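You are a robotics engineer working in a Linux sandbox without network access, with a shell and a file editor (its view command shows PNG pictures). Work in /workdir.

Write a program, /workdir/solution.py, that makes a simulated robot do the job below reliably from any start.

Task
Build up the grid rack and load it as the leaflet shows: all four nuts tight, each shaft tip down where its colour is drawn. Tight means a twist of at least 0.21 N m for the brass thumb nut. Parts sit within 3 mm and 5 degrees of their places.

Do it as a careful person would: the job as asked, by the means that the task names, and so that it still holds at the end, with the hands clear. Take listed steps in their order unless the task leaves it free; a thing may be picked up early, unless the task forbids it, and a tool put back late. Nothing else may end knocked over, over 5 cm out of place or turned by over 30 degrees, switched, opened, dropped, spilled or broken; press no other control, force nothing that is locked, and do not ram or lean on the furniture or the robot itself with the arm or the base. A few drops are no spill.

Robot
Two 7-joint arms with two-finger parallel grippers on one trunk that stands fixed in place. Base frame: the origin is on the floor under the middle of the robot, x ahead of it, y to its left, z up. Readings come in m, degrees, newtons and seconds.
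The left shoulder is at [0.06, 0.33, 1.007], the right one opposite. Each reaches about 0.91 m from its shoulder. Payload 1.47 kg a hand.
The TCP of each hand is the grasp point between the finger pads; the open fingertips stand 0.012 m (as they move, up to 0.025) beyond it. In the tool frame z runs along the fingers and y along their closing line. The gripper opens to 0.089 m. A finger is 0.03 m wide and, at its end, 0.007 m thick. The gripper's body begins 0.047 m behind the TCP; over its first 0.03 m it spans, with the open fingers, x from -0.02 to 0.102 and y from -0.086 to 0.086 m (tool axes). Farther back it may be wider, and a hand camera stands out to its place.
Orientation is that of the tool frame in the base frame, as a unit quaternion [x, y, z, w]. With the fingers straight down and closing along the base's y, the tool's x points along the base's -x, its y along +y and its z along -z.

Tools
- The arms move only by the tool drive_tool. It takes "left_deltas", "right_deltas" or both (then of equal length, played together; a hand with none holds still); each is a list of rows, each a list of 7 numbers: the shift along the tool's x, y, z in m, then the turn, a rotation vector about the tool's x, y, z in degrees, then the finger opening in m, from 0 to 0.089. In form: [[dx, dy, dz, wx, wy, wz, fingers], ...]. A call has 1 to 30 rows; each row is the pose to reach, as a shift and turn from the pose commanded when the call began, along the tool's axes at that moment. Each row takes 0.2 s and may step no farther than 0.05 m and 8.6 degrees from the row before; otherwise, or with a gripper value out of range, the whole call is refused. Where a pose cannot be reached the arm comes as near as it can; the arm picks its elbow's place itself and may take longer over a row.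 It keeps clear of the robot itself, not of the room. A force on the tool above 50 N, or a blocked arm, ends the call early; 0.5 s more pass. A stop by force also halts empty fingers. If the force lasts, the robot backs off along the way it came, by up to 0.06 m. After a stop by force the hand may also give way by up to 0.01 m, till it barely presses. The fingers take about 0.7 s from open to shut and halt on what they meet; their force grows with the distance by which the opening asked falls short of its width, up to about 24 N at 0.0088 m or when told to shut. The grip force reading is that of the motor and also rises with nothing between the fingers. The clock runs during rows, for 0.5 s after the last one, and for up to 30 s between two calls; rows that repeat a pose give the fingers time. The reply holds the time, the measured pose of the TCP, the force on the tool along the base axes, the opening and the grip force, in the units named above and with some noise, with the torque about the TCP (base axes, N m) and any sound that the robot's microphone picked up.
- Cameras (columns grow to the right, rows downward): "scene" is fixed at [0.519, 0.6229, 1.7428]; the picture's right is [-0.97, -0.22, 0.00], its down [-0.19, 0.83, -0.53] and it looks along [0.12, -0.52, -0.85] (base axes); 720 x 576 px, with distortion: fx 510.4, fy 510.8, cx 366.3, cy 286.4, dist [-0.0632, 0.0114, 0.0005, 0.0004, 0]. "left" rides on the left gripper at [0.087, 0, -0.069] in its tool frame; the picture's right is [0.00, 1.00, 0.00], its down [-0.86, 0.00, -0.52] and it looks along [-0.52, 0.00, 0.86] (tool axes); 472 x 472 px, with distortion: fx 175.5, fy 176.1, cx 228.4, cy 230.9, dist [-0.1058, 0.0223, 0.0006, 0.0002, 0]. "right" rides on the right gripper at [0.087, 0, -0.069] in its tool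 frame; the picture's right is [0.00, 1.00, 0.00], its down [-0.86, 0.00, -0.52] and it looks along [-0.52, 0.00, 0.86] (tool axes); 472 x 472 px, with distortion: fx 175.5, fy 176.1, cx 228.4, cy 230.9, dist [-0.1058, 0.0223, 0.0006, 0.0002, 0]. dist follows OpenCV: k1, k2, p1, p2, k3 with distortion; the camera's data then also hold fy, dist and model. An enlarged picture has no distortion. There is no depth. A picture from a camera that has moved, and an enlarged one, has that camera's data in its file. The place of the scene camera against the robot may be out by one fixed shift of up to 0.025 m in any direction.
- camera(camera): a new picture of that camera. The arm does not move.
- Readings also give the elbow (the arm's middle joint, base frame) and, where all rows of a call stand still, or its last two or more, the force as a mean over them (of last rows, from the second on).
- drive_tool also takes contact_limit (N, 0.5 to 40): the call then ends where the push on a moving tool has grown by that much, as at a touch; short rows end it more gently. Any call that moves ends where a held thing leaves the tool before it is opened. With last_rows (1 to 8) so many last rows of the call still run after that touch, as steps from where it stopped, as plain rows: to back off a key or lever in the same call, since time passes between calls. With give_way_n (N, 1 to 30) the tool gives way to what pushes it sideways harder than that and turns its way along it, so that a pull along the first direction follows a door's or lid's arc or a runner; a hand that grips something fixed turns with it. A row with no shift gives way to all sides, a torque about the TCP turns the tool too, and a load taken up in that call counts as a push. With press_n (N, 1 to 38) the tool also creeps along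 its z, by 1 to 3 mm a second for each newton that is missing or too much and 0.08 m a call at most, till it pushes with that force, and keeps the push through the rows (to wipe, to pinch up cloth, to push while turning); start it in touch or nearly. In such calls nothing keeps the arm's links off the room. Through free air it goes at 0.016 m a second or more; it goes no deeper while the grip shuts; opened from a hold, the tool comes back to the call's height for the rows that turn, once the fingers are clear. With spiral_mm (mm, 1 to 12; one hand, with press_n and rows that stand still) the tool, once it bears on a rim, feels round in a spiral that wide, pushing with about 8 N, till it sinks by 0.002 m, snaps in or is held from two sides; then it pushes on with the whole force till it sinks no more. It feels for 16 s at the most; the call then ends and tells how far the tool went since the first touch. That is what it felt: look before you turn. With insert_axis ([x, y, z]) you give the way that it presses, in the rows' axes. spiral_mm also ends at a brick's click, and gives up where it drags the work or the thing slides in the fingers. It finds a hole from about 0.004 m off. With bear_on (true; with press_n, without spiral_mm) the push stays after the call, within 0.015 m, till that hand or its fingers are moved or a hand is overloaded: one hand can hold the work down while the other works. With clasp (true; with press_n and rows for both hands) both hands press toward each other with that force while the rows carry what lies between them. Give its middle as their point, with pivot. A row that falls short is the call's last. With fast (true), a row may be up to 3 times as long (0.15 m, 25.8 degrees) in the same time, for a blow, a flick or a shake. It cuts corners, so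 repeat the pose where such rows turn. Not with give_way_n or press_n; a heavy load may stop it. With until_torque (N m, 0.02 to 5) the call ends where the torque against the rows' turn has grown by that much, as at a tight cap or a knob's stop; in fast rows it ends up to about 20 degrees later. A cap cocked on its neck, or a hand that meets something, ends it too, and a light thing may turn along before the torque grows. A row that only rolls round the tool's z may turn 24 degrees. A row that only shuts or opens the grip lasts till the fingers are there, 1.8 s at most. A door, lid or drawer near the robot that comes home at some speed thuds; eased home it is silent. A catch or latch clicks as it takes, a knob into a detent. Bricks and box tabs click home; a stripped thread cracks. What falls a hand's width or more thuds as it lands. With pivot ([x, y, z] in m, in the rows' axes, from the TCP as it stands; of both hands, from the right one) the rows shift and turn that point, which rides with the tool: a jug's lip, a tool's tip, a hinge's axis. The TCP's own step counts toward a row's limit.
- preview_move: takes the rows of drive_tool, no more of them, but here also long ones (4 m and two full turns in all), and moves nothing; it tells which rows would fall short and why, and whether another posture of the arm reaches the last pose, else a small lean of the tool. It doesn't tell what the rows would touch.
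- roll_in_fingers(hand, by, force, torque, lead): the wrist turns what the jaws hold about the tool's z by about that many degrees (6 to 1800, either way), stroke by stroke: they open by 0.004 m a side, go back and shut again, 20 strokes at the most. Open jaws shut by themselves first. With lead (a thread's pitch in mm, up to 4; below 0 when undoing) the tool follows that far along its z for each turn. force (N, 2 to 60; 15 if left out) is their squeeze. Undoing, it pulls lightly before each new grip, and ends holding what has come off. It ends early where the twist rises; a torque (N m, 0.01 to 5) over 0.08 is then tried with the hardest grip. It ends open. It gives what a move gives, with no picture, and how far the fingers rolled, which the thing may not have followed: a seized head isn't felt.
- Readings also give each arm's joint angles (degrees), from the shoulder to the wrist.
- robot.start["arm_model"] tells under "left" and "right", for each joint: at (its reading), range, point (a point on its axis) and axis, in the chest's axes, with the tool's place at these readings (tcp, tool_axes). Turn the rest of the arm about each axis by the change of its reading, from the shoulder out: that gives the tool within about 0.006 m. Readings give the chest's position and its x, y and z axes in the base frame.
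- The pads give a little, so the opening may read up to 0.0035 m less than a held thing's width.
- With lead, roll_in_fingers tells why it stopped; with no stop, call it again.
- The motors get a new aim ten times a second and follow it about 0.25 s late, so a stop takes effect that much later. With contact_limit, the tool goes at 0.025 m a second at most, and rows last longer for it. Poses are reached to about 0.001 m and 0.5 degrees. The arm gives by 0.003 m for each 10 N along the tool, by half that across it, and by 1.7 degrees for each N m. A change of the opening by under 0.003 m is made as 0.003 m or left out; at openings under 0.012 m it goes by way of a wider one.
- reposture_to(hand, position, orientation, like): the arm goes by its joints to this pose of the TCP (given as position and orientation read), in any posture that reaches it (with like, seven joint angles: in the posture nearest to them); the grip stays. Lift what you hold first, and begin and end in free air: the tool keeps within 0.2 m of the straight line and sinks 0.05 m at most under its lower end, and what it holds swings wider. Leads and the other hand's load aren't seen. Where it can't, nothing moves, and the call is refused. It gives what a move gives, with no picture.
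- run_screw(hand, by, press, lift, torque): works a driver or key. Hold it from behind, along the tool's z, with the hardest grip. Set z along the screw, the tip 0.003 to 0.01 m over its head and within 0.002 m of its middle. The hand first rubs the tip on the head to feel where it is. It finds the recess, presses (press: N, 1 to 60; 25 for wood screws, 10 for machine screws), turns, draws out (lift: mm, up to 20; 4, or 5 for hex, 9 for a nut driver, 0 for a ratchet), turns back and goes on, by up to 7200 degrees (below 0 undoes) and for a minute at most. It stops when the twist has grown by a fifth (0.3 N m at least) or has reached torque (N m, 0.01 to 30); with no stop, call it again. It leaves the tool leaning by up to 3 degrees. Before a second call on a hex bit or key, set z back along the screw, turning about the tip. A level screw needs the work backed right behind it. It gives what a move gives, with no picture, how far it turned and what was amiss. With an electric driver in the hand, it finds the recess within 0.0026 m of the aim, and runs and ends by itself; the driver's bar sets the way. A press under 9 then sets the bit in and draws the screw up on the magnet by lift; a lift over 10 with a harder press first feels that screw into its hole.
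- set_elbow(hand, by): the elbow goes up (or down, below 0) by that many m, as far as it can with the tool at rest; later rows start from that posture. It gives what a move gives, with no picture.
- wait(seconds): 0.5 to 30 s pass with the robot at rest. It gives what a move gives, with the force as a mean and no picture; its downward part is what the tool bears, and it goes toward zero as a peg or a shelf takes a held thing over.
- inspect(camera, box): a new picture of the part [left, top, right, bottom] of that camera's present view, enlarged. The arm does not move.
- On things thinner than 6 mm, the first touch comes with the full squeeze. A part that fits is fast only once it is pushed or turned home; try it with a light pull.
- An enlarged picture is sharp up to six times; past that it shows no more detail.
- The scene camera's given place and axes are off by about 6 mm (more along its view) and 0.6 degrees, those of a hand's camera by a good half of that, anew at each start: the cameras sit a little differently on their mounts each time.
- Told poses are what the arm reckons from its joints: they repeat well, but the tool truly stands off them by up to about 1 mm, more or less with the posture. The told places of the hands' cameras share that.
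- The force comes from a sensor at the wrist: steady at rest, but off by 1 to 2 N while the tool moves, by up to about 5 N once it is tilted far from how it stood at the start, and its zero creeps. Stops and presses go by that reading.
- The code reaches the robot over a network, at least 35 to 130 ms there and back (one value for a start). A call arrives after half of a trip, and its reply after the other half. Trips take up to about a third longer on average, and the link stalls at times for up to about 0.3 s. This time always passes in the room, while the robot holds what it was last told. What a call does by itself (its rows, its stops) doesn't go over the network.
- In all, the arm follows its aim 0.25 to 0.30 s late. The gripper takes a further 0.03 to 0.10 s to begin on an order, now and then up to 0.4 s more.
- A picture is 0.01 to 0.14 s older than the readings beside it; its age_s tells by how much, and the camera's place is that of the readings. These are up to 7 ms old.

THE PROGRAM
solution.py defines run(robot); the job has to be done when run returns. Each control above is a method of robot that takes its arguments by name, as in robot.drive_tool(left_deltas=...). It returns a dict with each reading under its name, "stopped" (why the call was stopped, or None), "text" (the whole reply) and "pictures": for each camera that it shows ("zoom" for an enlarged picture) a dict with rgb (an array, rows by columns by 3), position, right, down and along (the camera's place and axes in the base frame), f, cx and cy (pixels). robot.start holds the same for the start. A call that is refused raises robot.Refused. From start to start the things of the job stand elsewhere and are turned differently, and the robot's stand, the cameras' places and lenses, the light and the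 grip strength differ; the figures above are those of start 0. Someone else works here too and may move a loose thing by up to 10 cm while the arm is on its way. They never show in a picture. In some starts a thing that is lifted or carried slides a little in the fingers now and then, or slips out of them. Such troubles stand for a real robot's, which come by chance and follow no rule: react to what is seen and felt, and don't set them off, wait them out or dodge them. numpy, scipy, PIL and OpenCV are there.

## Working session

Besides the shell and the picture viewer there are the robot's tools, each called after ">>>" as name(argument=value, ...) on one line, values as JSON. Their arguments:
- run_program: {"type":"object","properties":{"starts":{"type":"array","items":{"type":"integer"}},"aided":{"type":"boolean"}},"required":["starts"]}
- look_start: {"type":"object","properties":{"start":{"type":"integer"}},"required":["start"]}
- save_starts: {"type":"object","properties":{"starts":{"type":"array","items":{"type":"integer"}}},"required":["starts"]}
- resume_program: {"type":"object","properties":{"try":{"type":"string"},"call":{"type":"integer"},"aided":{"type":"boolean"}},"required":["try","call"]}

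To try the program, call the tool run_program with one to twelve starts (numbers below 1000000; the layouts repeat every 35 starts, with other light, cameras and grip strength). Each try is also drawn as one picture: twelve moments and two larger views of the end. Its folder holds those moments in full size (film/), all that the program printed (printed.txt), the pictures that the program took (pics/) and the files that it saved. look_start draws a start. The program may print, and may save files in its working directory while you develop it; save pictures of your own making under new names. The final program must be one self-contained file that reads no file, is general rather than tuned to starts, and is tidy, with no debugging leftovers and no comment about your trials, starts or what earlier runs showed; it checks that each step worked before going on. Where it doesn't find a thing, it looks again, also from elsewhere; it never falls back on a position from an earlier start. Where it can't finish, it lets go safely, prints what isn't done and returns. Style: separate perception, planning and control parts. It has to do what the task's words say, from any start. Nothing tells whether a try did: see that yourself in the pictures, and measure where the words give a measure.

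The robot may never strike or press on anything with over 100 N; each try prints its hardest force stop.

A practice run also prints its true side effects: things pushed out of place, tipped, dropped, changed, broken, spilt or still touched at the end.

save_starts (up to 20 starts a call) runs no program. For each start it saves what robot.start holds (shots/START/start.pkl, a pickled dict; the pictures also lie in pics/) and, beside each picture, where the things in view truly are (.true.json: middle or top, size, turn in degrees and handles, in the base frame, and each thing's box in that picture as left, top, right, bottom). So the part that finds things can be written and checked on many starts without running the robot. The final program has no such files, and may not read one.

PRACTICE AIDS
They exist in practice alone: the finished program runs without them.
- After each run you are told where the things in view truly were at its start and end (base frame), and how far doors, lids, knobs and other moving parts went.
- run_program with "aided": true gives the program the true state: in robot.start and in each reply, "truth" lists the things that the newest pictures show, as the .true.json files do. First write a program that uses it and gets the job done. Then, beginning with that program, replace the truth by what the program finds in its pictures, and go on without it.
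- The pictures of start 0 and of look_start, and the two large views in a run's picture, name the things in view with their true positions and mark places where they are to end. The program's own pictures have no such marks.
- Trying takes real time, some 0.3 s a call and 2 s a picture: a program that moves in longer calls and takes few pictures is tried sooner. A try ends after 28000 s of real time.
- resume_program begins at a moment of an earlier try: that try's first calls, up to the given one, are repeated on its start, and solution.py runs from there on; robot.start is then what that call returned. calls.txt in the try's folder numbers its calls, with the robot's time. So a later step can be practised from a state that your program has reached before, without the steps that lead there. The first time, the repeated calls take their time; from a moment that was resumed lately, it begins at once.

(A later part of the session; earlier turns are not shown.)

```bash
cd /workdir; cat src/d_control.py; cat dev/mock.py; cat dev/ed.py; cat dev/dbg.py
```

```text
# ---------------------------------------------------------------------------
# Control
# ---------------------------------------------------------------------------
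class Link:
    """The robot together with its newest readings."""

    def __init__(self, robot):
        self.robot = robot
        self.readings = dict(robot.start)

    def call(self, control, **arguments):
        try:
            reply = getattr(self.robot, control)(**arguments)
        except self.robot.Refused as refusal:
            raise Failure(f"{control} was refused: {refusal}") from refusal
        self.readings.update(reply)
        return reply


class Hand:
    """One arm with its gripper. held is the part in its fingers, in the tool frame."""

    def __init__(self, link, side, bench):
        self.link, self.side, self.bench = link, side, bench
        self.model = ArmModel(link.robot.start, side)
        self.aim, self.grip = self.pose, FULL_OPENING
        self.held = None

    def reading(self, name):
        return np.array(self.link.readings[f"{self.side}_{name}"], float)

    @property
    def pose(self):
        return Pose(self.reading("position"), Rotation.from_quat(self.reading("orientation")).as_matrix())

    @property
    def joints(self):
        return self.reading("joint angles")

    @property
    def opening(self):
        return float(self.reading("opening"))

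    @property
    def load(self):
        """The held part in the base frame."""
        return Part(self.held.kind, compose(self.pose, self.held.pose))

    def spheres(self, opening=0.0):
        opening = max(opening, self.opening)
        spheres = [finger_spheres(opening), hand_spheres(opening)]
        return np.vstack(spheres + [part_spheres(self.held)] if self.held else spheres)

    def hold(self, kind, pose):
        """Notes where the part in the fingers is now."""
        self.held = Part(kind, compose(inverse(self.pose), pose))

    def part_from_load(self):
        """From now on the load has to be seen again before it counts as anywhere."""
        self.bench.lost.append(self.load)
        self.held = None

    def drive(self, steps, **options):
        """Plays (pose, opening) steps, 30 a call. Gives the reason of an early end, or None."""
        for first in range(0, len(steps), 30):
            poses, openings = zip(*steps[first:first + 30])
            rows = []
            for pose, opening in zip(poses, openings):
                local = compose(inverse(self.aim), pose)
                rows.append([*local.p.tolist(), *Rotation.from_matrix(local.R).as_rotvec(degrees=True).tolist(), opening])
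            stopped = self.link.call("drive_tool", **{f"{self.side}_deltas": rows}, **options)["stopped"]
            self.grip = openings[-1]
            self.aim = nearest_on([self.aim, *poses], self.pose) if stopped else poses[-1]
            if self.held and (self.opening < 0.006 or "left the tool" in (stopped or "")):
                self.aim = self.pose
                self.part_from_load()
                raise Failure(f"the {self.bench.lost[-1].kind.name} slipped out of the fingers")
            if stopped:
                return stopped
        return None

    def move(self, *poses, step=0.035, angle=7.0, opening=None, rest=0, **options):
        """Goes through the poses in straight lines, and stays at the last for some rows."""
        opening = self.grip if opening is None else opening
        way = along([self.aim, *poses], step, angle) + [poses[-1]] * rest
        return self.drive([(pose, opening) for pose in way], **options)

    def float_to(self, *poses, **options):
        """A move that ends at rest in free air, where the measured pose is the one to count on from."""
        stopped = self.move(*poses, rest=3, **options)
        self.aim = self.pose
        return stopped

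    def glide(self, *poses, **options):
        """A move through free air, which has to arrive."""
        stopped = self.float_to(*poses, **options)
        for _ in range(2):
            if not stopped and np.linalg.norm(self.pose.p - poses[-1].p) > 0.003:
                stopped = self.float_to(poses[-1], step=0.012)
        if stopped or np.linalg.norm(self.pose.p - poses[-1].p) > 0.006:
            raise Failure(f"the {self.side} hand did not get where it was sent ({stopped or 'out of reach'})")

    def settle(self, pose, within=0.0006):
        """Goes to a pose nearby and takes out what is left of the miss."""
        for _ in range(3):
            if np.linalg.norm(self.pose.p - pose.p) < within and angle_between(self.pose.R, pose.R) < 0.4:
                break
            self.float_to(pose, step=0.012)

    def fingers(self, opening):
        self.drive([(self.aim, opening)])

    def feel_to(self, goal, limit=5.0, step=0.004):
        """Goes toward a pose till something bears against it, not just jolts it; gives the distance that was left."""
        free = self.reading("ft_force")
        for _ in range(3):
            if not self.move(goal, step=step, contact_limit=limit) or np.linalg.norm(self.reading("ft_force") - free) > 0.35 * limit:
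                break
        return np.linalg.norm(self.pose.p - goal.p)

    def feel_in(self, above, shifts, depth, slack, limit):
        """Lowers the load from a pose, with one shift after another, till it goes in; gives that pose."""
        for shift in shifts:
            start = shifted(above, shift)
            self.settle(start)
            if self.feel_to(shifted(start, -UP * depth), limit, 0.002) < slack:
                return start
            self.float_to(start, step=0.005)
        raise Failure(f"the {self.held.kind.name} did not go in")

    def wipe(self, shift, force):
        """Goes along a level shift while it presses down."""
        down = (-UP @ self.aim.R).tolist()
        self.drive([(self.aim, self.grip)] * 4 + [(pose, self.grip) for pose in between(self.aim, shifted(self.aim, shift), 0.005, 5.0)],
                   press_n=force, insert_axis=down)
        self.aim = self.pose

    def shut_on(self, width):
        """Shuts the fingers; whether they met a part of this width."""
        self.fingers(0.0)
        return width - 0.006 < self.opening < width + 0.003

    def let_go(self, opening, clear):
        """Opens the fingers and moves them away by the shift clear."""
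        self.part_from_load()
        self.fingers(opening)
        self.float_to(within_reach(self.model, shifted(self.pose, clear)), step=0.015)

    def rise_to(self, height, **options):
        slant = escape(self.model, self.pose, self.spheres(), self.bench)
        self.float_to(*rising(self.model, self.pose, height, slant), **options)

    def reposture(self, pose, joints):
        """Swings the arm by its joints into a posture; False if that way is not free."""
        swing = np.linspace(self.joints, joints, 20)
        if clearance(*self.model.all_spheres(swing, self.spheres()), self.bench.solids()).min() < 0.02:
            return False
        try:
            self.link.call("reposture_to", hand=self.side, position=pose.p.tolist(),
                           orientation=Rotation.from_matrix(pose.R).as_quat().tolist(), like=joints.tolist())
        except Failure:
            return False
        self.aim = self.pose
        return True

    def travel(self, way, opening=None):
        """Goes round all obstacles to the first pose of a way, in a posture that suits the whole way."""
        model, bench, spheres = self.model, self.bench, self.spheres(opening or 0.0)
        pace = {"step": 0.02, "angle": 5.0} if self.held else {}
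        route = clear_route(model, self.joints, self.pose, way[0], spheres, bench)
        strain = model.strain(self.joints[None], route + way[1:], bench.solids())[0]
        if strain > (80 if self.held else 5):
            gate = rising(model, way[0], bench.table + 0.34, escape(model, way[0], spheres, bench))[-1]
            joints, eased = model.best_posture([gate, *way], bench.solids(), self.joints)
            if eased < strain - 2:
                self.rise_to(gate.p[2], **pace)
                if not self.reposture(gate, joints):
                    self.float_to(*clear_route(model, self.joints, self.pose, gate, spheres, bench), **pace)
                    self.reposture(gate, joints)
                route = clear_route(model, self.joints, self.pose, way[0], spheres, bench)
        if opening is not None and len(route) > 2 and route[1].p[2] > route[0].p[2]:
            self.move(route.pop(1), **pace)
        if not self.held and gaps(stacked(along(route, 0.01, 3.0)), spheres, bench.solids()).min() < 0.006:
            pace = {"step": 0.01, "contact_limit": 12.0}
        self.glide(*route[1:], opening=opening, **pace)

    def carry(self, *way):
        """Brings the load to the first pose of a way, low over the table where it stays upright and the arm allows that."""
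        load = self.held.pose.R[:, 2]
        if self.held.kind != PLATE and (self.pose.R @ load) @ (way[0].R @ load) > 0.9:
            route, solids = low_route(self.model, self.pose, way[0], self.spheres(), self.bench), self.bench.solids()
            if (squeeze(route, self.spheres(), solids) < 0.003
                    and self.model.strain(self.joints[None], [*route, *way[1:]], solids)[0] < 80):
                return self.glide(*route[1:], step=0.016, angle=5.0)
        return self.travel(list(way))


class Eye:
    """A camera, on a hand or fixed in the room."""

    def __init__(self, link, name, hands):
        self.link, self.name, self.hands = link, name, hands
        self.mount, self.cast = np.zeros(6), 1.0
        self.first = link.robot.start["pictures"][name]
        self.place = compose(inverse(self.carrier()), View(self.first).told)

    def carrier(self):
        return self.hands[self.name].pose if self.name in self.hands else upright([0, 0, 0], 0)

    def blockers(self):
        """Spheres of both arms, but for those of this camera's own housing."""
        parts = [hand.model.link_spheres(hand.joints[None]) for hand in self.hands.values()]
        spheres = [np.column_stack([centres[0], radii]) for centres, radii in parts]
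        for hand in self.hands.values():
            own = np.vstack([finger_spheres(hand.opening), hand_spheres(hand.opening)])
            spheres.append(np.column_stack([placed(hand.pose, own), own[:, 3]]))
        spheres = np.vstack(spheres)
        lens = compose(self.carrier(), self.place).p
        return spheres[np.linalg.norm(spheres[:, :3] - lens, axis=1) > spheres[:, 3] + 0.005]

    def developed(self, picture):
        """The view in a new picture, which also tells where the hand has got to since its last reading."""
        if self.name in self.hands:
            self.link.readings[f"{self.name}_position"] = np.array(picture["position"]) - self.carrier().R @ self.place.p
        return View(picture, self.mount, self.cast, self.blockers())

    def view(self):
        return self.developed(self.link.call("camera", camera=self.name)["pictures"][self.name])

    def zoom(self, centre, radius):
        """An enlarged picture of a ball of this radius."""
        whole = View(self.first)
        whole.pose = nudged(compose(self.carrier(), self.place), self.mount)
        outline = ring(radius, count=12)[:, :3] @ whole.pose.R.T + centre
        pixels = np.clip(whole.project(outline), 0, whole.size)
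        side = np.clip(np.ptp(pixels, axis=0).max(), whole.size.min() / 8, whole.size.min())
        corner = np.clip((pixels.min(0) + pixels.max(0) - side) / 2, 0, whole.size - side)
        box = [int(value) for value in (*corner, *(corner + side))]
        return self.developed(self.link.call("inspect", camera=self.name, box=box)["pictures"]["zoom"])


# kinematic stand-in for the robot: checks planning on true layouts
exec(open('/workdir/dev/tk.py').read())
exec(''.join(open(f).read() for f in sorted(glob.glob('/workdir/src/[d-f]_*.py'))))
import sys
class Mock:
    class Refused(Exception): pass
    def __init__(s,n):
        s.start=pickle.load(open(f'/workdir/shots/{n%20}/start.pkl','rb')); s.m={k:ArmModel(s.start,k) for k in SIDES}
        s.q={k:np.array(s.start[k+'_joint angles'],float) for k in SIDES}; s.w={k:.089 for k in SIDES}; s.t=0; s.worst=[]; s.rep=0; s.width=.028
    def pose(s,k): t,R,_,_=s.m[k].forward(s.q[k][None]); return Pose(t[0],R[0])
    def reply(s,stopped=None):
        r={'stopped':stopped}
        for k in SIDES: p=s.pose(k); r.update({k+'_position':p.p,k+'_orientation':Rotation.from_matrix(p.R).as_quat(),k+'_joint angles':s.q[k],k+'_opening':s.w[k],k+'_grasp_force':25,k+'_ft_force':np.zeros(3)})
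        return r
    def check(s,k,Q,tag):
        h=J.hands[k]; sol=J.bench.solids(); sol=[x for x in sol if not any(x is y for y in J.bench.fixtures.get('giver',[]))]
        sp=np.vstack([hand_spheres(s.w[k])]+([finger_spheres(s.w[k])] if tag!='feel' else []))
        c,r=s.m[k].all_spheres(np.array(Q),sp); g=clearance(c,r,sol)
        o=SIDES[1-SIDES.index(k)]; c2,r2=s.m[o].all_spheres(s.q[o][None],np.vstack([hand_spheres(s.w[o]),finger_spheres(s.w[o])]))
        g2=(np.linalg.norm(c[:,:,None]-c2[0],axis=3)-r[:,None]-r2).min()
        if (g.min()<min(.004,g[0]-.001,g[-1]-.001) or g.min()<-.0015*('shaft' in STEP[0]) or g2<.004): print('   CLOSE',STEP[0],k,tag,'gap %.0f (%.0f..%.0f) other %.0f'%(g.min()*1e3,g[0]*1e3,g[-1]*1e3,g2*1e3),s.pose(k).p.round(3))
        if np.abs(np.array(Q)[:,[2,4]]).max()>125 and STEP[0] not in s.worst: s.worst.append(STEP[0])
    def drive_tool(s,left_deltas=None,right_deltas=None,**o):
        k='left' if left_deltas else 'right'; rows=left_deltas or right_deltas; p0=s.pose(k); Q=[s.q[k]]; last=np.zeros(6); assert len(rows)<=30
        for r in rows:
            assert np.linalg.norm(r[:3]-last[:3])<.05 and angle_between(*Rotation.from_rotvec([r[3:6],last[3:]],degrees=True).as_matrix())<8.6,(r,last)
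            s.t+=max(.2,np.linalg.norm(r[:3]-last[:3])/.025 if 'contact_limit' in o else 0); last=np.array(r[:6])
            q,miss=s.m[k].solve(nudged(p0,np.array([*r[:3],*np.radians(r[3:6])])),s.q[k][None],8); s.q[k]=q[0]; Q.append(q[0])
        s.w[k]=rows[-1][6] or (s.width if s.w[k]>.03 or J.hands[k].held else s.w[k]); s.t+=.6
        s.check(k,Q,'feel' if o else 'move')
        if 'until_torque' in o: 
            return s.reply('torque')
        return s.reply()
    def reposture_to(s,hand,position,orientation,like):
        s.check(hand,np.linspace(s.q[hand],like,20),'swing'); s.q[hand]=np.array(like); s.t+=5; s.rep+=1; return s.reply()
class V:
    def zoom(s,*a): return None
    def view(s): return None
STEP=['']
def refit(v,p): return p
def find_top(v,k,g,*a): return g.copy()
def locate(v,o,g,*a): return g.copy()
def fit_plate(v,g): return g[0]
def find_held(v,p,t,r): return p
def find_swung(v,p,t): return p
def find_end_on(v,p): return p
def main(n,tweak=None):
    global J
    R=Mock(n); J=Job(R); J.link.readings.update(R.reply()); J.eyes={k:V() for k in J.eyes}
    for h in J.hands.values(): h.aim=h.pose
    J.bench.__dict__.update(true_bench(n).__dict__); J.colours='red blue blue red blue red'.split(); J.racks={k:J.bench.rack for k in SIDES}
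    def seek(kind,near):
        if not J.bench.lost: return False
        p=J.bench.lost[-1]; J.look(J.side_of(near),near,.1)
        for sw,sl in MEASURING_VIEWS: J.look(J.side_of(near),np.append(near[:2],.78),.1,sw,sl)
        q=shifted(p.pose,DRAG.pop()) if DRAG else shifted(p.pose,UP*.004)
        print('   found',kind.name,(q.p-J.bench.rack.p).round(3),'lean',round(p.lean)); J.bench.loose.insert(0,Part(kind,pointing(q.p,q.R[:,2]))); return True
    J.seek=seek; DRAG=[]
    nd=ND
    J_b=J.bearable
    def bear(d):
        r=J_b(d)
        if r: DRAG.append(d.shift); print("   drag",d.side,d.opening,d.shift.round(3),round(d.merit,4))
        return r
    J.bearable=bear
    def _nut_drags(*a):
        d=nd(*a); DRAG.extend([x.shift for x in d[:1]]); print('   drag',[(x.side,x.shift.round(3)) for x in d[:1]]); return d
    so=Hand.shut_on
    def shut(h,w): R.width=w; h.fingers(0.0); R.w[h.side]=w; J.link.readings.update(R.reply()); return True
    Hand.shut_on=shut
    if tweak: tweak(J)
    t0=time.time(); print('start',n,J.bench.rack.p); sides=''
    pk=J.pick
    def pick(p,g,w):
        nonlocal sides; sides+=g.side[0]; return pk(p,g,w)
    J.pick=pick
    for k,(name,step,args) in enumerate(J.steps()):
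        STEP[0]=name.replace(' ','_')
        if k==0: continue
        if 'tighten' in name:
            pl=args[0]; sd='left' if pl[1]>0 else 'right'
            if turning_axes(J.hands[sd].model,J.bench.at(*pl[:2],DECK_HEIGHT+.003),J.bench) is None: print('   no turning axes',pl)
            continue
        def st(*a):
            try: return step(*a)
            except Failure as e: print('   !',STEP[0],e); raise
        try: J.persist(st,*args)
        except Failure as e: print('   GAVE UP'); break
    print('   done t=%.0f repostures %d flipped %s picks %s cpu %.0f'%(R.t,R.rep,R.worst,sides,time.time()-t0))
ND=nut_drags
if __name__=='__main__':
    for n in map(int,sys.argv[1:]): main(n)
def sub(f,a,b,n=1):
    s=open(f).read(); assert s.count(a)>=1,(f,a); assert n!=1 or s.count(a)==1,(f,a,s.count(a)); open(f,'w').write(s.replace(a,b))
def cut(f,a,b,new):
    s=open(f).read(); assert s.count(a)==1,(f,a,s.count(a)); i=s.index(a); j=s.index(b,i) if b else len(s); open(f,'w').write(s[:i]+new+s[j:])
H,B,C,D,J=['/workdir/src/%s.py'%x for x in('a_head','b_see','c_plan','d_control','e_job')]
import time, pickle
from PIL import Image
np.set_printoptions(precision=4, suppress=True, linewidth=200)
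LOGF=open('log.txt','w')
def dbg(*a): print(*a,file=LOGF,flush=True)
class Log:
    STD=('time_s','left_position','left_orientation','left_ft_','left_opening','left_grasp','left_joint ','left_elbow','right_position','right_orientation','right_ft_','right_opening','right_grasp','right_joint ','right_elbow','chest ','left joints allow','right joints allow','left_mean','right_mean')
    def __init__(s,r): s.r=r; s.start=r.start; s.Refused=r.Refused; s.n=0; s.f=LOGF
    def __getattr__(s,k):
        f=getattr(s.r,k)
        def g(**kw):
            s.n+=1
            r=f(**kw); x=[l.replace('the force on the tool changed by as much as was asked; the commanded pose now lies on the row\'s line, as far along as the tool got','CONTACT') for l in r['text'].split('\n') if not l.startswith(s.STD)]
            if k in('inspect','camera'): s.f.write('#%d %s %s\n'%(s.n,k,kw)); return r
            o={a:(len(b) if a.endswith('deltas') else b) for a,b in kw.items() if a not in('position','orientation','like')}
            sd='left' if ('left_deltas' in kw or kw.get('hand')=='left') else 'right' if k!='wait' else getattr(s,'sd','left'); s.sd=sd
            if 'time_s' in r: s.f.write('#%d t%.0f %s %s p%s q%s F%s T%s w%s g%s %s\n'%(s.n,r['time_s'],k,o,r[sd+'_position'],[round(a) for a in r[sd+'_joint angles']],r[sd+'_ft_force'],r[sd+'_ft_torque'],r[sd+'_opening'],r[sd+'_grasp_force'],' | '.join(x))); s.f.flush()
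            return r
        return g
def show(h,tag=''):
    dbg(tag,h.side[0],'t',h.link.readings['time_s'],'p',h.pose.p,'q',h.joints.round().astype(int),'F',h.reading('ft_force'),'T',h.reading('ft_torque'),'w',h.opening)
def shot(link,cam,name,box=None):
    p=link.robot.inspect(camera=cam,box=[int(b) for b in box])['pictures']['zoom'] if box is not None else link.robot.camera(camera=cam)['pictures'][cam]
    Image.fromarray(p['rgb']).save(name+'.png'); pickle.dump(p,open(name+'.pkl','wb')); return p
def tru(link,name,cam='scene'):
    return [t for t in link.robot.camera(camera=cam)['truth'] if name in t['name']]
def enter(h,path,boxes):
    q,c=h.model.best_posture(path,boxes,h.joints); dbg('  enter',h.side,None if q is None else q.round(),round(c,1))
    try: h.reposture(path[0],q)
    except Failure as e:
        dbg('   refused',e); h.move(path[0]); show(h,'cart')
        try: h.reposture(path[0],q)
        except Failure as e: dbg('   refused again',e)
```

```bash
cd /workdir; sed -n 1,330p src/b_see.py
```

```text
# ---------------------------------------------------------------------------
# Perception
# ---------------------------------------------------------------------------
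# Hue, its spread, the least and the most saturation, and the least brightness.
COLOURS = {"red": (355, 16, 0.5, 1, 0.13), "blue": (222, 20, 0.45, 1, 0.13), "orange": (23, 10, 0.55, 1, 0.13),
           "brass": (48, 13, 0.33, 1, 0.13), "steel": (0, 180, 0, 0.17, 0.3)}


def colour_mask(rgb, name):
    hue, spread, least, most, brightness = COLOURS[name]
    h, s, v = cv2.split(cv2.cvtColor(np.nan_to_num(rgb).astype(np.float32) / 255, cv2.COLOR_RGB2HSV))
    return (np.abs(wrapped(h - hue)) <= spread) & (s >= least) & (s <= most) & (v > brightness)


class View:
    """A picture with its camera's place and colour cast corrected, and the spheres that block its sight."""

    def __init__(self, picture, mount=np.zeros(6), cast=1.0, blockers=None):
        self.rgb = (picture["rgb"] / cast).astype(np.float32)
        axes = np.array([picture["right"], picture["down"], picture["along"]], float).T
        self.told = Pose(np.array(picture["position"], float), Rotation.from_matrix(axes).as_matrix())
        self.focal = np.array([picture["f"], picture.get("fy", picture["f"])], float)
        self.centre = np.array([picture["cx"], picture["cy"]], float) - 0.5
        self.lens = np.array(picture.get("dist", np.zeros(5)), float)
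        self.size = np.array(self.rgb.shape[1::-1])
        self.blockers = blockers
        self.pose = nudged(self.told, mount)

    def project(self, points):
        local = (points - self.pose.p) @ self.pose.R
        depth = np.maximum(local[..., 2], 1e-3)
        x, y = local[..., 0] / depth, local[..., 1] / depth
        k1, k2, p1, p2, k3 = self.lens
        r2 = np.minimum(x * x + y * y, 6.0)
        radial = 1 + r2 * (k1 + r2 * (k2 + r2 * k3))
        return np.stack([x * radial + 2 * p1 * x * y + p2 * (r2 + 2 * x * x),
                         y * radial + 2 * p2 * x * y + p1 * (r2 + 2 * y * y)], -1) * self.focal + self.centre

    def rays(self, pixels):
        flat = cv2.undistortPoints(((pixels - self.centre) / self.focal)[:, None], np.eye(3), self.lens)[:, 0]
        return np.column_stack([flat, np.ones(len(flat))]) @ self.pose.R.T

    def at_height(self, pixels, height):
        """Where the pixels' lines of sight meet level planes."""
        rays = self.rays(pixels)
        return self.pose.p + rays * ((height - self.pose.p[2]) / np.minimum(rays[:, 2], -1e-3))[:, None]

    def scale(self, points):
        """Pixels to the metre at these points."""
        return self.focal[0] / np.maximum((points - self.pose.p) @ self.pose.R[:, 2], 1e-3)

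    def shows(self, points):
        pixels = self.project(points)
        inside = ((pixels > 2) & (pixels < self.size - 3)).all(-1)
        sight, centres = points - self.pose.p, self.blockers[:, :3] - self.pose.p
        share = np.clip(sight @ centres.T / (sight ** 2).sum(1, keepdims=True), 0, 1)
        miss = np.linalg.norm(share[:, :, None] * sight[:, None] - centres, axis=2)
        return inside & (miss > self.blockers[:, 3]).all(1)

    def sample(self, pixels):
        pixels = pixels.astype(np.float32)
        return cv2.remap(self.rgb, pixels[..., 0], pixels[..., 1], cv2.INTER_LINEAR, borderValue=(np.nan,) * 3)

    def only(self, colour):
        """The same view with nothing in it but one colour."""
        view = copy.copy(self)
        view.rgb = cv2.GaussianBlur(np.dstack([colour_mask(self.rgb, colour)] * 3) * np.float32(255), (0, 0), 0.8)
        return view

    def within(self, frame):
        """The same view in the coordinates of another frame."""
        view = copy.copy(self)
        view.pose = compose(inverse(frame), self.pose)
        return view

    def colours(self, points):
        return self.sample(self.project(points)[None])

    def share_of(self, colour, points):
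        """Which part of the points that the view shows has this colour."""
        shown = self.shows(points)
        return colour_mask(self.colours(points), colour)[0][shown].sum() / max(1, shown.sum())

    def from_above(self, centre, half, step):
        """The level plane round centre, redrawn with x down the rows, and each cell's point."""
        x, y = (np.arange(-round(h / step), round(h / step) + 1) * step for h in half)
        points = centre + np.stack(np.meshgrid(x, y, [0.0], indexing="ij"), -1)[:, :, 0]
        return self.sample(self.project(points)), points


# An outline is an array of rows: a point of an edge, and the direction along that edge.
def ring(radius, centre=(0.0, 0.0), z=0.0, count=36):
    turn = np.arange(count) * 2 * np.pi / count
    outward = np.column_stack([np.cos(turn), np.sin(turn), np.zeros(count)])
    return np.hstack([outward * radius + [*centre, z], np.cross(UP, outward)])


def rectangle(half, centre=(0.0, 0.0), counts=(6, 6)):
    rows = []
    for sign in (-1, 1):
        rows += [[x * half[0], sign * half[1], 0, -sign, 0, 0] for x in np.linspace(-0.8, 0.8, counts[0])]
        rows += [[sign * half[0], y * half[1], 0, 0, sign, 0] for y in np.linspace(-0.8, 0.8, counts[1])]
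    return np.array(rows) + [*centre, 0, 0, 0, 0]


def hole(outline):
    return outline * [1, 1, 1, -1, -1, -1]


RACK_OUTLINE = np.vstack([rectangle(PLATE_HALF, counts=(20, 20))]
                         + [hole(rectangle([SQUARE_HALF] * 2, cell)) for cell in CELLS])
PLATE_OUTLINE = np.vstack([rectangle(PLATE_HALF, counts=(24, 24))] + [hole(ring(CELL_RADIUS, cell)) for cell in CELLS]
                          + [hole(ring(CORNER_HOLE_RADIUS, corner, count=16)) for corner in CORNERS])
STUD_OUTLINE = ring(STUD_TOP_RADIUS)
BORE_OUTLINE = ring(SPACER_BORE_RADIUS)
SPACER_OUTLINE = np.vstack([ring(SPACER_RADIUS - 0.0003), ring(SPACER_MOUTH_RADIUS)])
NUT_OUTLINE = np.vstack([ring(NUT_RADIUS - 0.0002), ring(NUT_BORE_RADIUS, count=24)])
CAP_OUTLINE = ring(HEAD_RADIUS, z=-0.003, count=60)
LYING_SPACER_OUTLINE = rectangle((SPACER_LENGTH / 2, SPACER_RADIUS), counts=(24, 6))
NEST_POINTS = rectangle(np.array(NEST_HALF) - 0.004, counts=(12, 12))[:, :3] - UP * NEST_DEPTH


def placed(pose, points):
    return pose.p + points[:, :3] @ pose.R.T


def edge_field(image):
    """Each cell's edge direction with its angle doubled; strong edges have length one."""
    dx, dy = (np.nan_to_num(cv2.Sobel(image, cv2.CV_32F, *order)) / 8 for order in ((0, 1), (1, 0)))
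    xx, yy, xy = (cv2.GaussianBlur(part.sum(2), (0, 0), 0.7) for part in (dx * dx, dy * dy, dx * dy))
    return np.dstack([xx - yy, 2 * xy]) / (xx + yy + 40)[..., None]


def matches(view, outline, centre, half, step, rises=(0.0,), yaws=(0.0,), least=0.3):
    """Upright poses near centre at which the view shows the outline, as (score, pose), best first."""
    reach = int(np.linalg.norm(outline[:, :2], axis=1).max() / step) + 2
    templates = []
    for yaw in yaws:
        cells = np.round(placed(upright([0, 0, 0], yaw), outline)[:, :2] / step).astype(int) + reach
        doubled = 2 * (np.arctan2(outline[:, 4], outline[:, 3]) + np.radians(yaw + 90))
        template = np.zeros((2 * reach + 1, 2 * reach + 1, 2), np.float32)
        np.add.at(template, tuple(cells.T), np.column_stack([np.cos(doubled), np.sin(doubled)]) / len(outline))
        templates.append(template)
    found = []
    for rise in rises:
        image, points = view.from_above(centre + UP * rise, np.array(half) + reach * step, step)
        field = edge_field(image)
        scores = np.array([cv2.matchTemplate(field, template, cv2.TM_CCORR) for template in templates])
        best = scores.max(0)
        peaks = (best > least) & (best == cv2.dilate(best, np.ones((reach, reach), np.uint8)))
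        found += [(best[i, j], upright(points[i + reach, j + reach], yaws[scores[:, i, j].argmax()]))
                  for i, j in zip(*np.nonzero(peaks))]
    return sorted(found, key=lambda match: -match[0])


Edges = namedtuple("Edges", "view points pixels normals sought")


def find_edges(view, outline, pose, reach):
    """The strongest edge within reach across each point of the outline that the view shows."""
    outline = outline[view.shows(placed(pose, outline))]
    if not len(outline):
        return Edges(view, outline[:, :3], np.zeros((0, 2)), np.zeros((0, 2)), 0)
    points = placed(pose, outline)
    pixels = view.project(points)
    tangents = view.project(points + outline[:, 3:] @ pose.R.T * 1e-4) - pixels
    normals = tangents[:, ::-1] * [1, -1] / (np.linalg.norm(tangents, axis=1, keepdims=True) + 1e-9)
    span = max(3.0, reach * np.median(view.scale(points)))
    offsets = np.linspace(-span, span, 2 * int(span * 1.5) + 1)
    profiles = view.sample(pixels[:, None] + normals[:, None] * offsets[:, None])
    slopes = cv2.GaussianBlur(profiles[:, 2:] - profiles[:, :-2], (7, 1), 1.2) / (offsets[2] - offsets[0])
    strength = np.nan_to_num(np.linalg.norm(slopes, axis=2))
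    peak = (np.sqrt(strength) * (1 - 0.4 * (offsets[1:-1] / span) ** 2)).argmax(1)
    top = strength[np.arange(len(peak)), peak]
    weight = np.maximum(0, strength - 0.6 * top[:, None]) * (np.abs(np.arange(len(offsets) - 2) - peak[:, None]) < 5)
    shift = weight @ offsets[1:-1] / (weight.sum(1) + 1e-9)
    good = (top > 3.0) & (peak > 0) & (peak < len(offsets) - 3)
    return Edges(view, outline[good, :3], (pixels + normals * shift[:, None])[good], normals[good], len(outline))


def edge_misses(edges, pose):
    """How far, in metres, the outline at this pose lies from the edges."""
    points = placed(pose, edges.points)
    return ((edges.view.project(points) - edges.pixels) * edges.normals).sum(1) / edges.view.scale(points)


def agreement(found, pose):
    """Which part of the points sought lies on an edge."""
    hits = sum((np.abs(edge_misses(edges, pose)) < 0.0003 + 0.7 / edges.view.scale(pose.p)).sum() for edges in found)
    return hits / max(20, sum(edges.sought for edges in found))


def fit(views, outline, guess, freedom, reach):
    """The pose at which the outline best lies on the views' edges, and how well it does.

    freedom holds how far each of the six coordinates may be off the guess (metres and
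    degrees in the thing's own axes). The outline may be a function of view and pose."""
    freedom = np.array([*freedom[:3], *np.radians(freedom[3:])])
    free = np.eye(6)[freedom > 0] * freedom
    change = np.zeros(len(free))
    for span in np.geomspace(reach, 0.0008, 5):
        pose = nudged(guess, change @ free)
        found = [find_edges(view, outline(view, pose) if callable(outline) else outline, pose, span) for view in views]

        def misses(trial):
            moved = nudged(guess, trial @ free)
            return np.concatenate([edge_misses(edges, moved) * 4 / span for edges in found] + [0.3 * trial])

        change = least_squares(misses, change, bounds=(-1, 1), loss="cauchy", xtol=1e-4, ftol=1e-4).x
    pose = nudged(guess, change @ free)
    return pose, agreement(found, pose)


def find_rack(view, centre, half, rise, yaws):
    """The rack's frame: the plate with square holes that has the orange base round it."""
    for _, pose in matches(view, RACK_OUTLINE, centre, half, 0.003, np.arange(-rise, rise + 0.001, 0.02), yaws)[:12]:
        if view.share_of("orange", placed(pose, NEST_POINTS)) > 0.2:
            pose, quality = fit([view], RACK_OUTLINE, pose, (0.02, 0.02, 0.04, 0, 0, 5), 0.006)
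            if quality > 0.5:
                return pose
    return None


def calibrate(views, rack):
    """One camera's mounting error and the rack's frame from views all round the rack."""
    change = np.zeros(10)
    spread = np.array([0.004] * 3 + [0.008] * 3 + [0.05] * 3 + [0.1])

    def apply(trial):
        for view in views:
            view.pose = nudged(view.told, trial[:6] * spread[:6])
        return nudged(rack, np.insert(trial[6:] * spread[6:], 3, [0, 0]))

    for span in (0.012, 0.008, 0.005, 0.003, 0.002, 0.0015):
        pose = apply(change)
        found = [find_edges(view, RACK_OUTLINE, pose, span) for view in views]

        def misses(trial):
            moved = apply(trial)
            return np.concatenate([edge_misses(edges, moved) * 4 / span for edges in found] + [0.5 * trial])

        change = least_squares(misses, change, loss="cauchy", xtol=1e-5, ftol=1e-5).x
    pose = apply(change)
    return change[:6] * spread[:6], pose, agreement(found, pose)


def colour_cast(views, rack):
    """How one camera tints what is grey, from the rack's lower plate."""
    spots = placed(rack, np.array([(x, y, 0.0) for x in (-0.07, 0.0, 0.07) for y in (-0.04, 0.04)]))
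    colours = np.vstack([view.colours(spots)[0] for view in views])
    return np.nanmedian(colours / (colours.mean(1, keepdims=True) + 1), axis=0)


def blobs(mask, least):
    """The pixels, as columns and rows, of each patch of a mask."""
    count, labels, stats, _ = cv2.connectedComponentsWithStats(mask.astype(np.uint8))
    return [np.argwhere(labels == k)[:, ::-1].astype(float) for k in range(1, count) if stats[k, 4] >= least]


def find_map(view):
    """The leaflet's view from above: the colours of its discs and their pixels, in the order of CELLS."""
    discs = [(colour, patch.mean(0), len(patch))
             for colour in SHAFTS for patch in blobs(colour_mask(view.rgb, colour), 5)]
    cells = np.array(CELLS)
    ends = np.array([(x, y * 0.15) for x in (-0.05, 0, 0.05) for y in (-1, 1)])
    gaps = (cells[:, None] + cells[None]).reshape(-1, 2) / 2
    gaps = gaps[np.linalg.norm(gaps[:, None] - cells, axis=2).min(1) > 0.03]
    for _, middle, area in discs:
        group = sorted((disc for disc in discs if 0.5 < disc[2] / area < 2), key=lambda disc: np.linalg.norm(disc[1] - middle))[:6]
        if len(group) < 6:
            continue
        sights = view.rays(np.array([disc[1] for disc in group]))
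        leftward = unit(np.cross(UP, sights.mean(0)))
        flat = (sights / np.linalg.norm(sights, axis=1, keepdims=True)) @ np.array([np.cross(unit(sights.mean(0)), leftward), leftward]).T
        flat -= flat.mean(0)
        lengthwise = np.linalg.svd(flat)[2][0]
        lengthwise *= np.sign(lengthwise[1])
        order = np.argsort(-flat @ [lengthwise[1], -lengthwise[0]]).reshape(2, 3)
        order = np.take_along_axis(order, np.argsort((flat @ lengthwise)[order], axis=1), 1).ravel()
        pixels = np.array([group[k][1] for k in order])
        warp = cv2.findHomography(cells, pixels)[0]
        if warp is None:
            continue
        at_cells, at_ends, at_gaps = (cv2.perspectiveTransform(spots[None], warp) for spots in (cells, ends, gaps))
        if (np.abs(at_cells - pixels).max() < 0.2 * np.sqrt(area) + 0.3
                and colour_mask(view.sample(at_ends), "orange").mean() > 0.6
                and not any(colour_mask(view.sample(at_gaps), colour).any() for colour in SHAFTS)):
            return [group[k][0] for k in order], pixels
    return None


def leaflet_frame(view, pixels, table):
    """The middle of the leaflet's board, with x up its slope and y to the left, from the map's discs."""
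    rises = np.array(CELLS)[:, 0] * MAP_SCALE * np.sin(np.radians(LEAFLET_SLANT))
    discs = view.at_height(pixels, table + MAP_HEIGHT + rises)
    yaw = heading(np.array(CELLS)[:, 1] @ (discs - discs.mean(0))) - 90
    chart = Pose(discs.mean(0), rotation(UP, yaw) @ rotation([0, 1, 0], -LEAFLET_SLANT))
    return Pose(at(chart, *LEAFLET_MIDDLE_FROM_MAP), chart.R)


def apart(parts):
    """The parts without those that take up the place of an earlier one."""
    def core(part):
        return at(part.pose, 0, 0, -part.kind.stretches[0][1] / 2)

    kept = []
    for part in parts:
        if all(other.kind != part.kind or np.linalg.norm(core(part) - core(other)) > 1.5 * part.kind.stretches[0][2]
               for other in kept):
            kept.append(part)
    return kept


def locate(view, outline, guess, within, rise=0.0):
    """A level, round face that lies within a distance of the guess, or None; rise is its play in height."""
    step = max(np.linalg.norm(outline[:, :2], axis=1).max() / 20, 1 / view.scale(guess))
    rises = np.linspace(-rise, rise, 2 * int(rise / 0.004) + 1) if rise > 0.004 else [0.0]
    found = matches(view, outline, guess, (within, within), step, rises, least=0.4)
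    if not found:
        return None
    return fit([view], outline, found[0][1], (within, within, rise, 0, 0, 0), max(2 * step, 0.001))[0].p


def find_top(view, kind, guess, within, rise=0.0, plugged=False):
    """The middle of an upright part's top face near the guess, or None; plugged if a stud stands out of it."""
    if kind.colour in SHAFTS:
        return locate(view.only(kind.colour), CAP_OUTLINE, guess, within, rise)
    outline = NUT_OUTLINE if kind == NUT else SPACER_OUTLINE
    top = locate(view, outline[:36] if plugged else outline, guess, within, rise)
    if top is None or (kind == NUT and view.share_of("brass", placed(upright(top, 0.0), ring(0.0095))) < 0.5):
```

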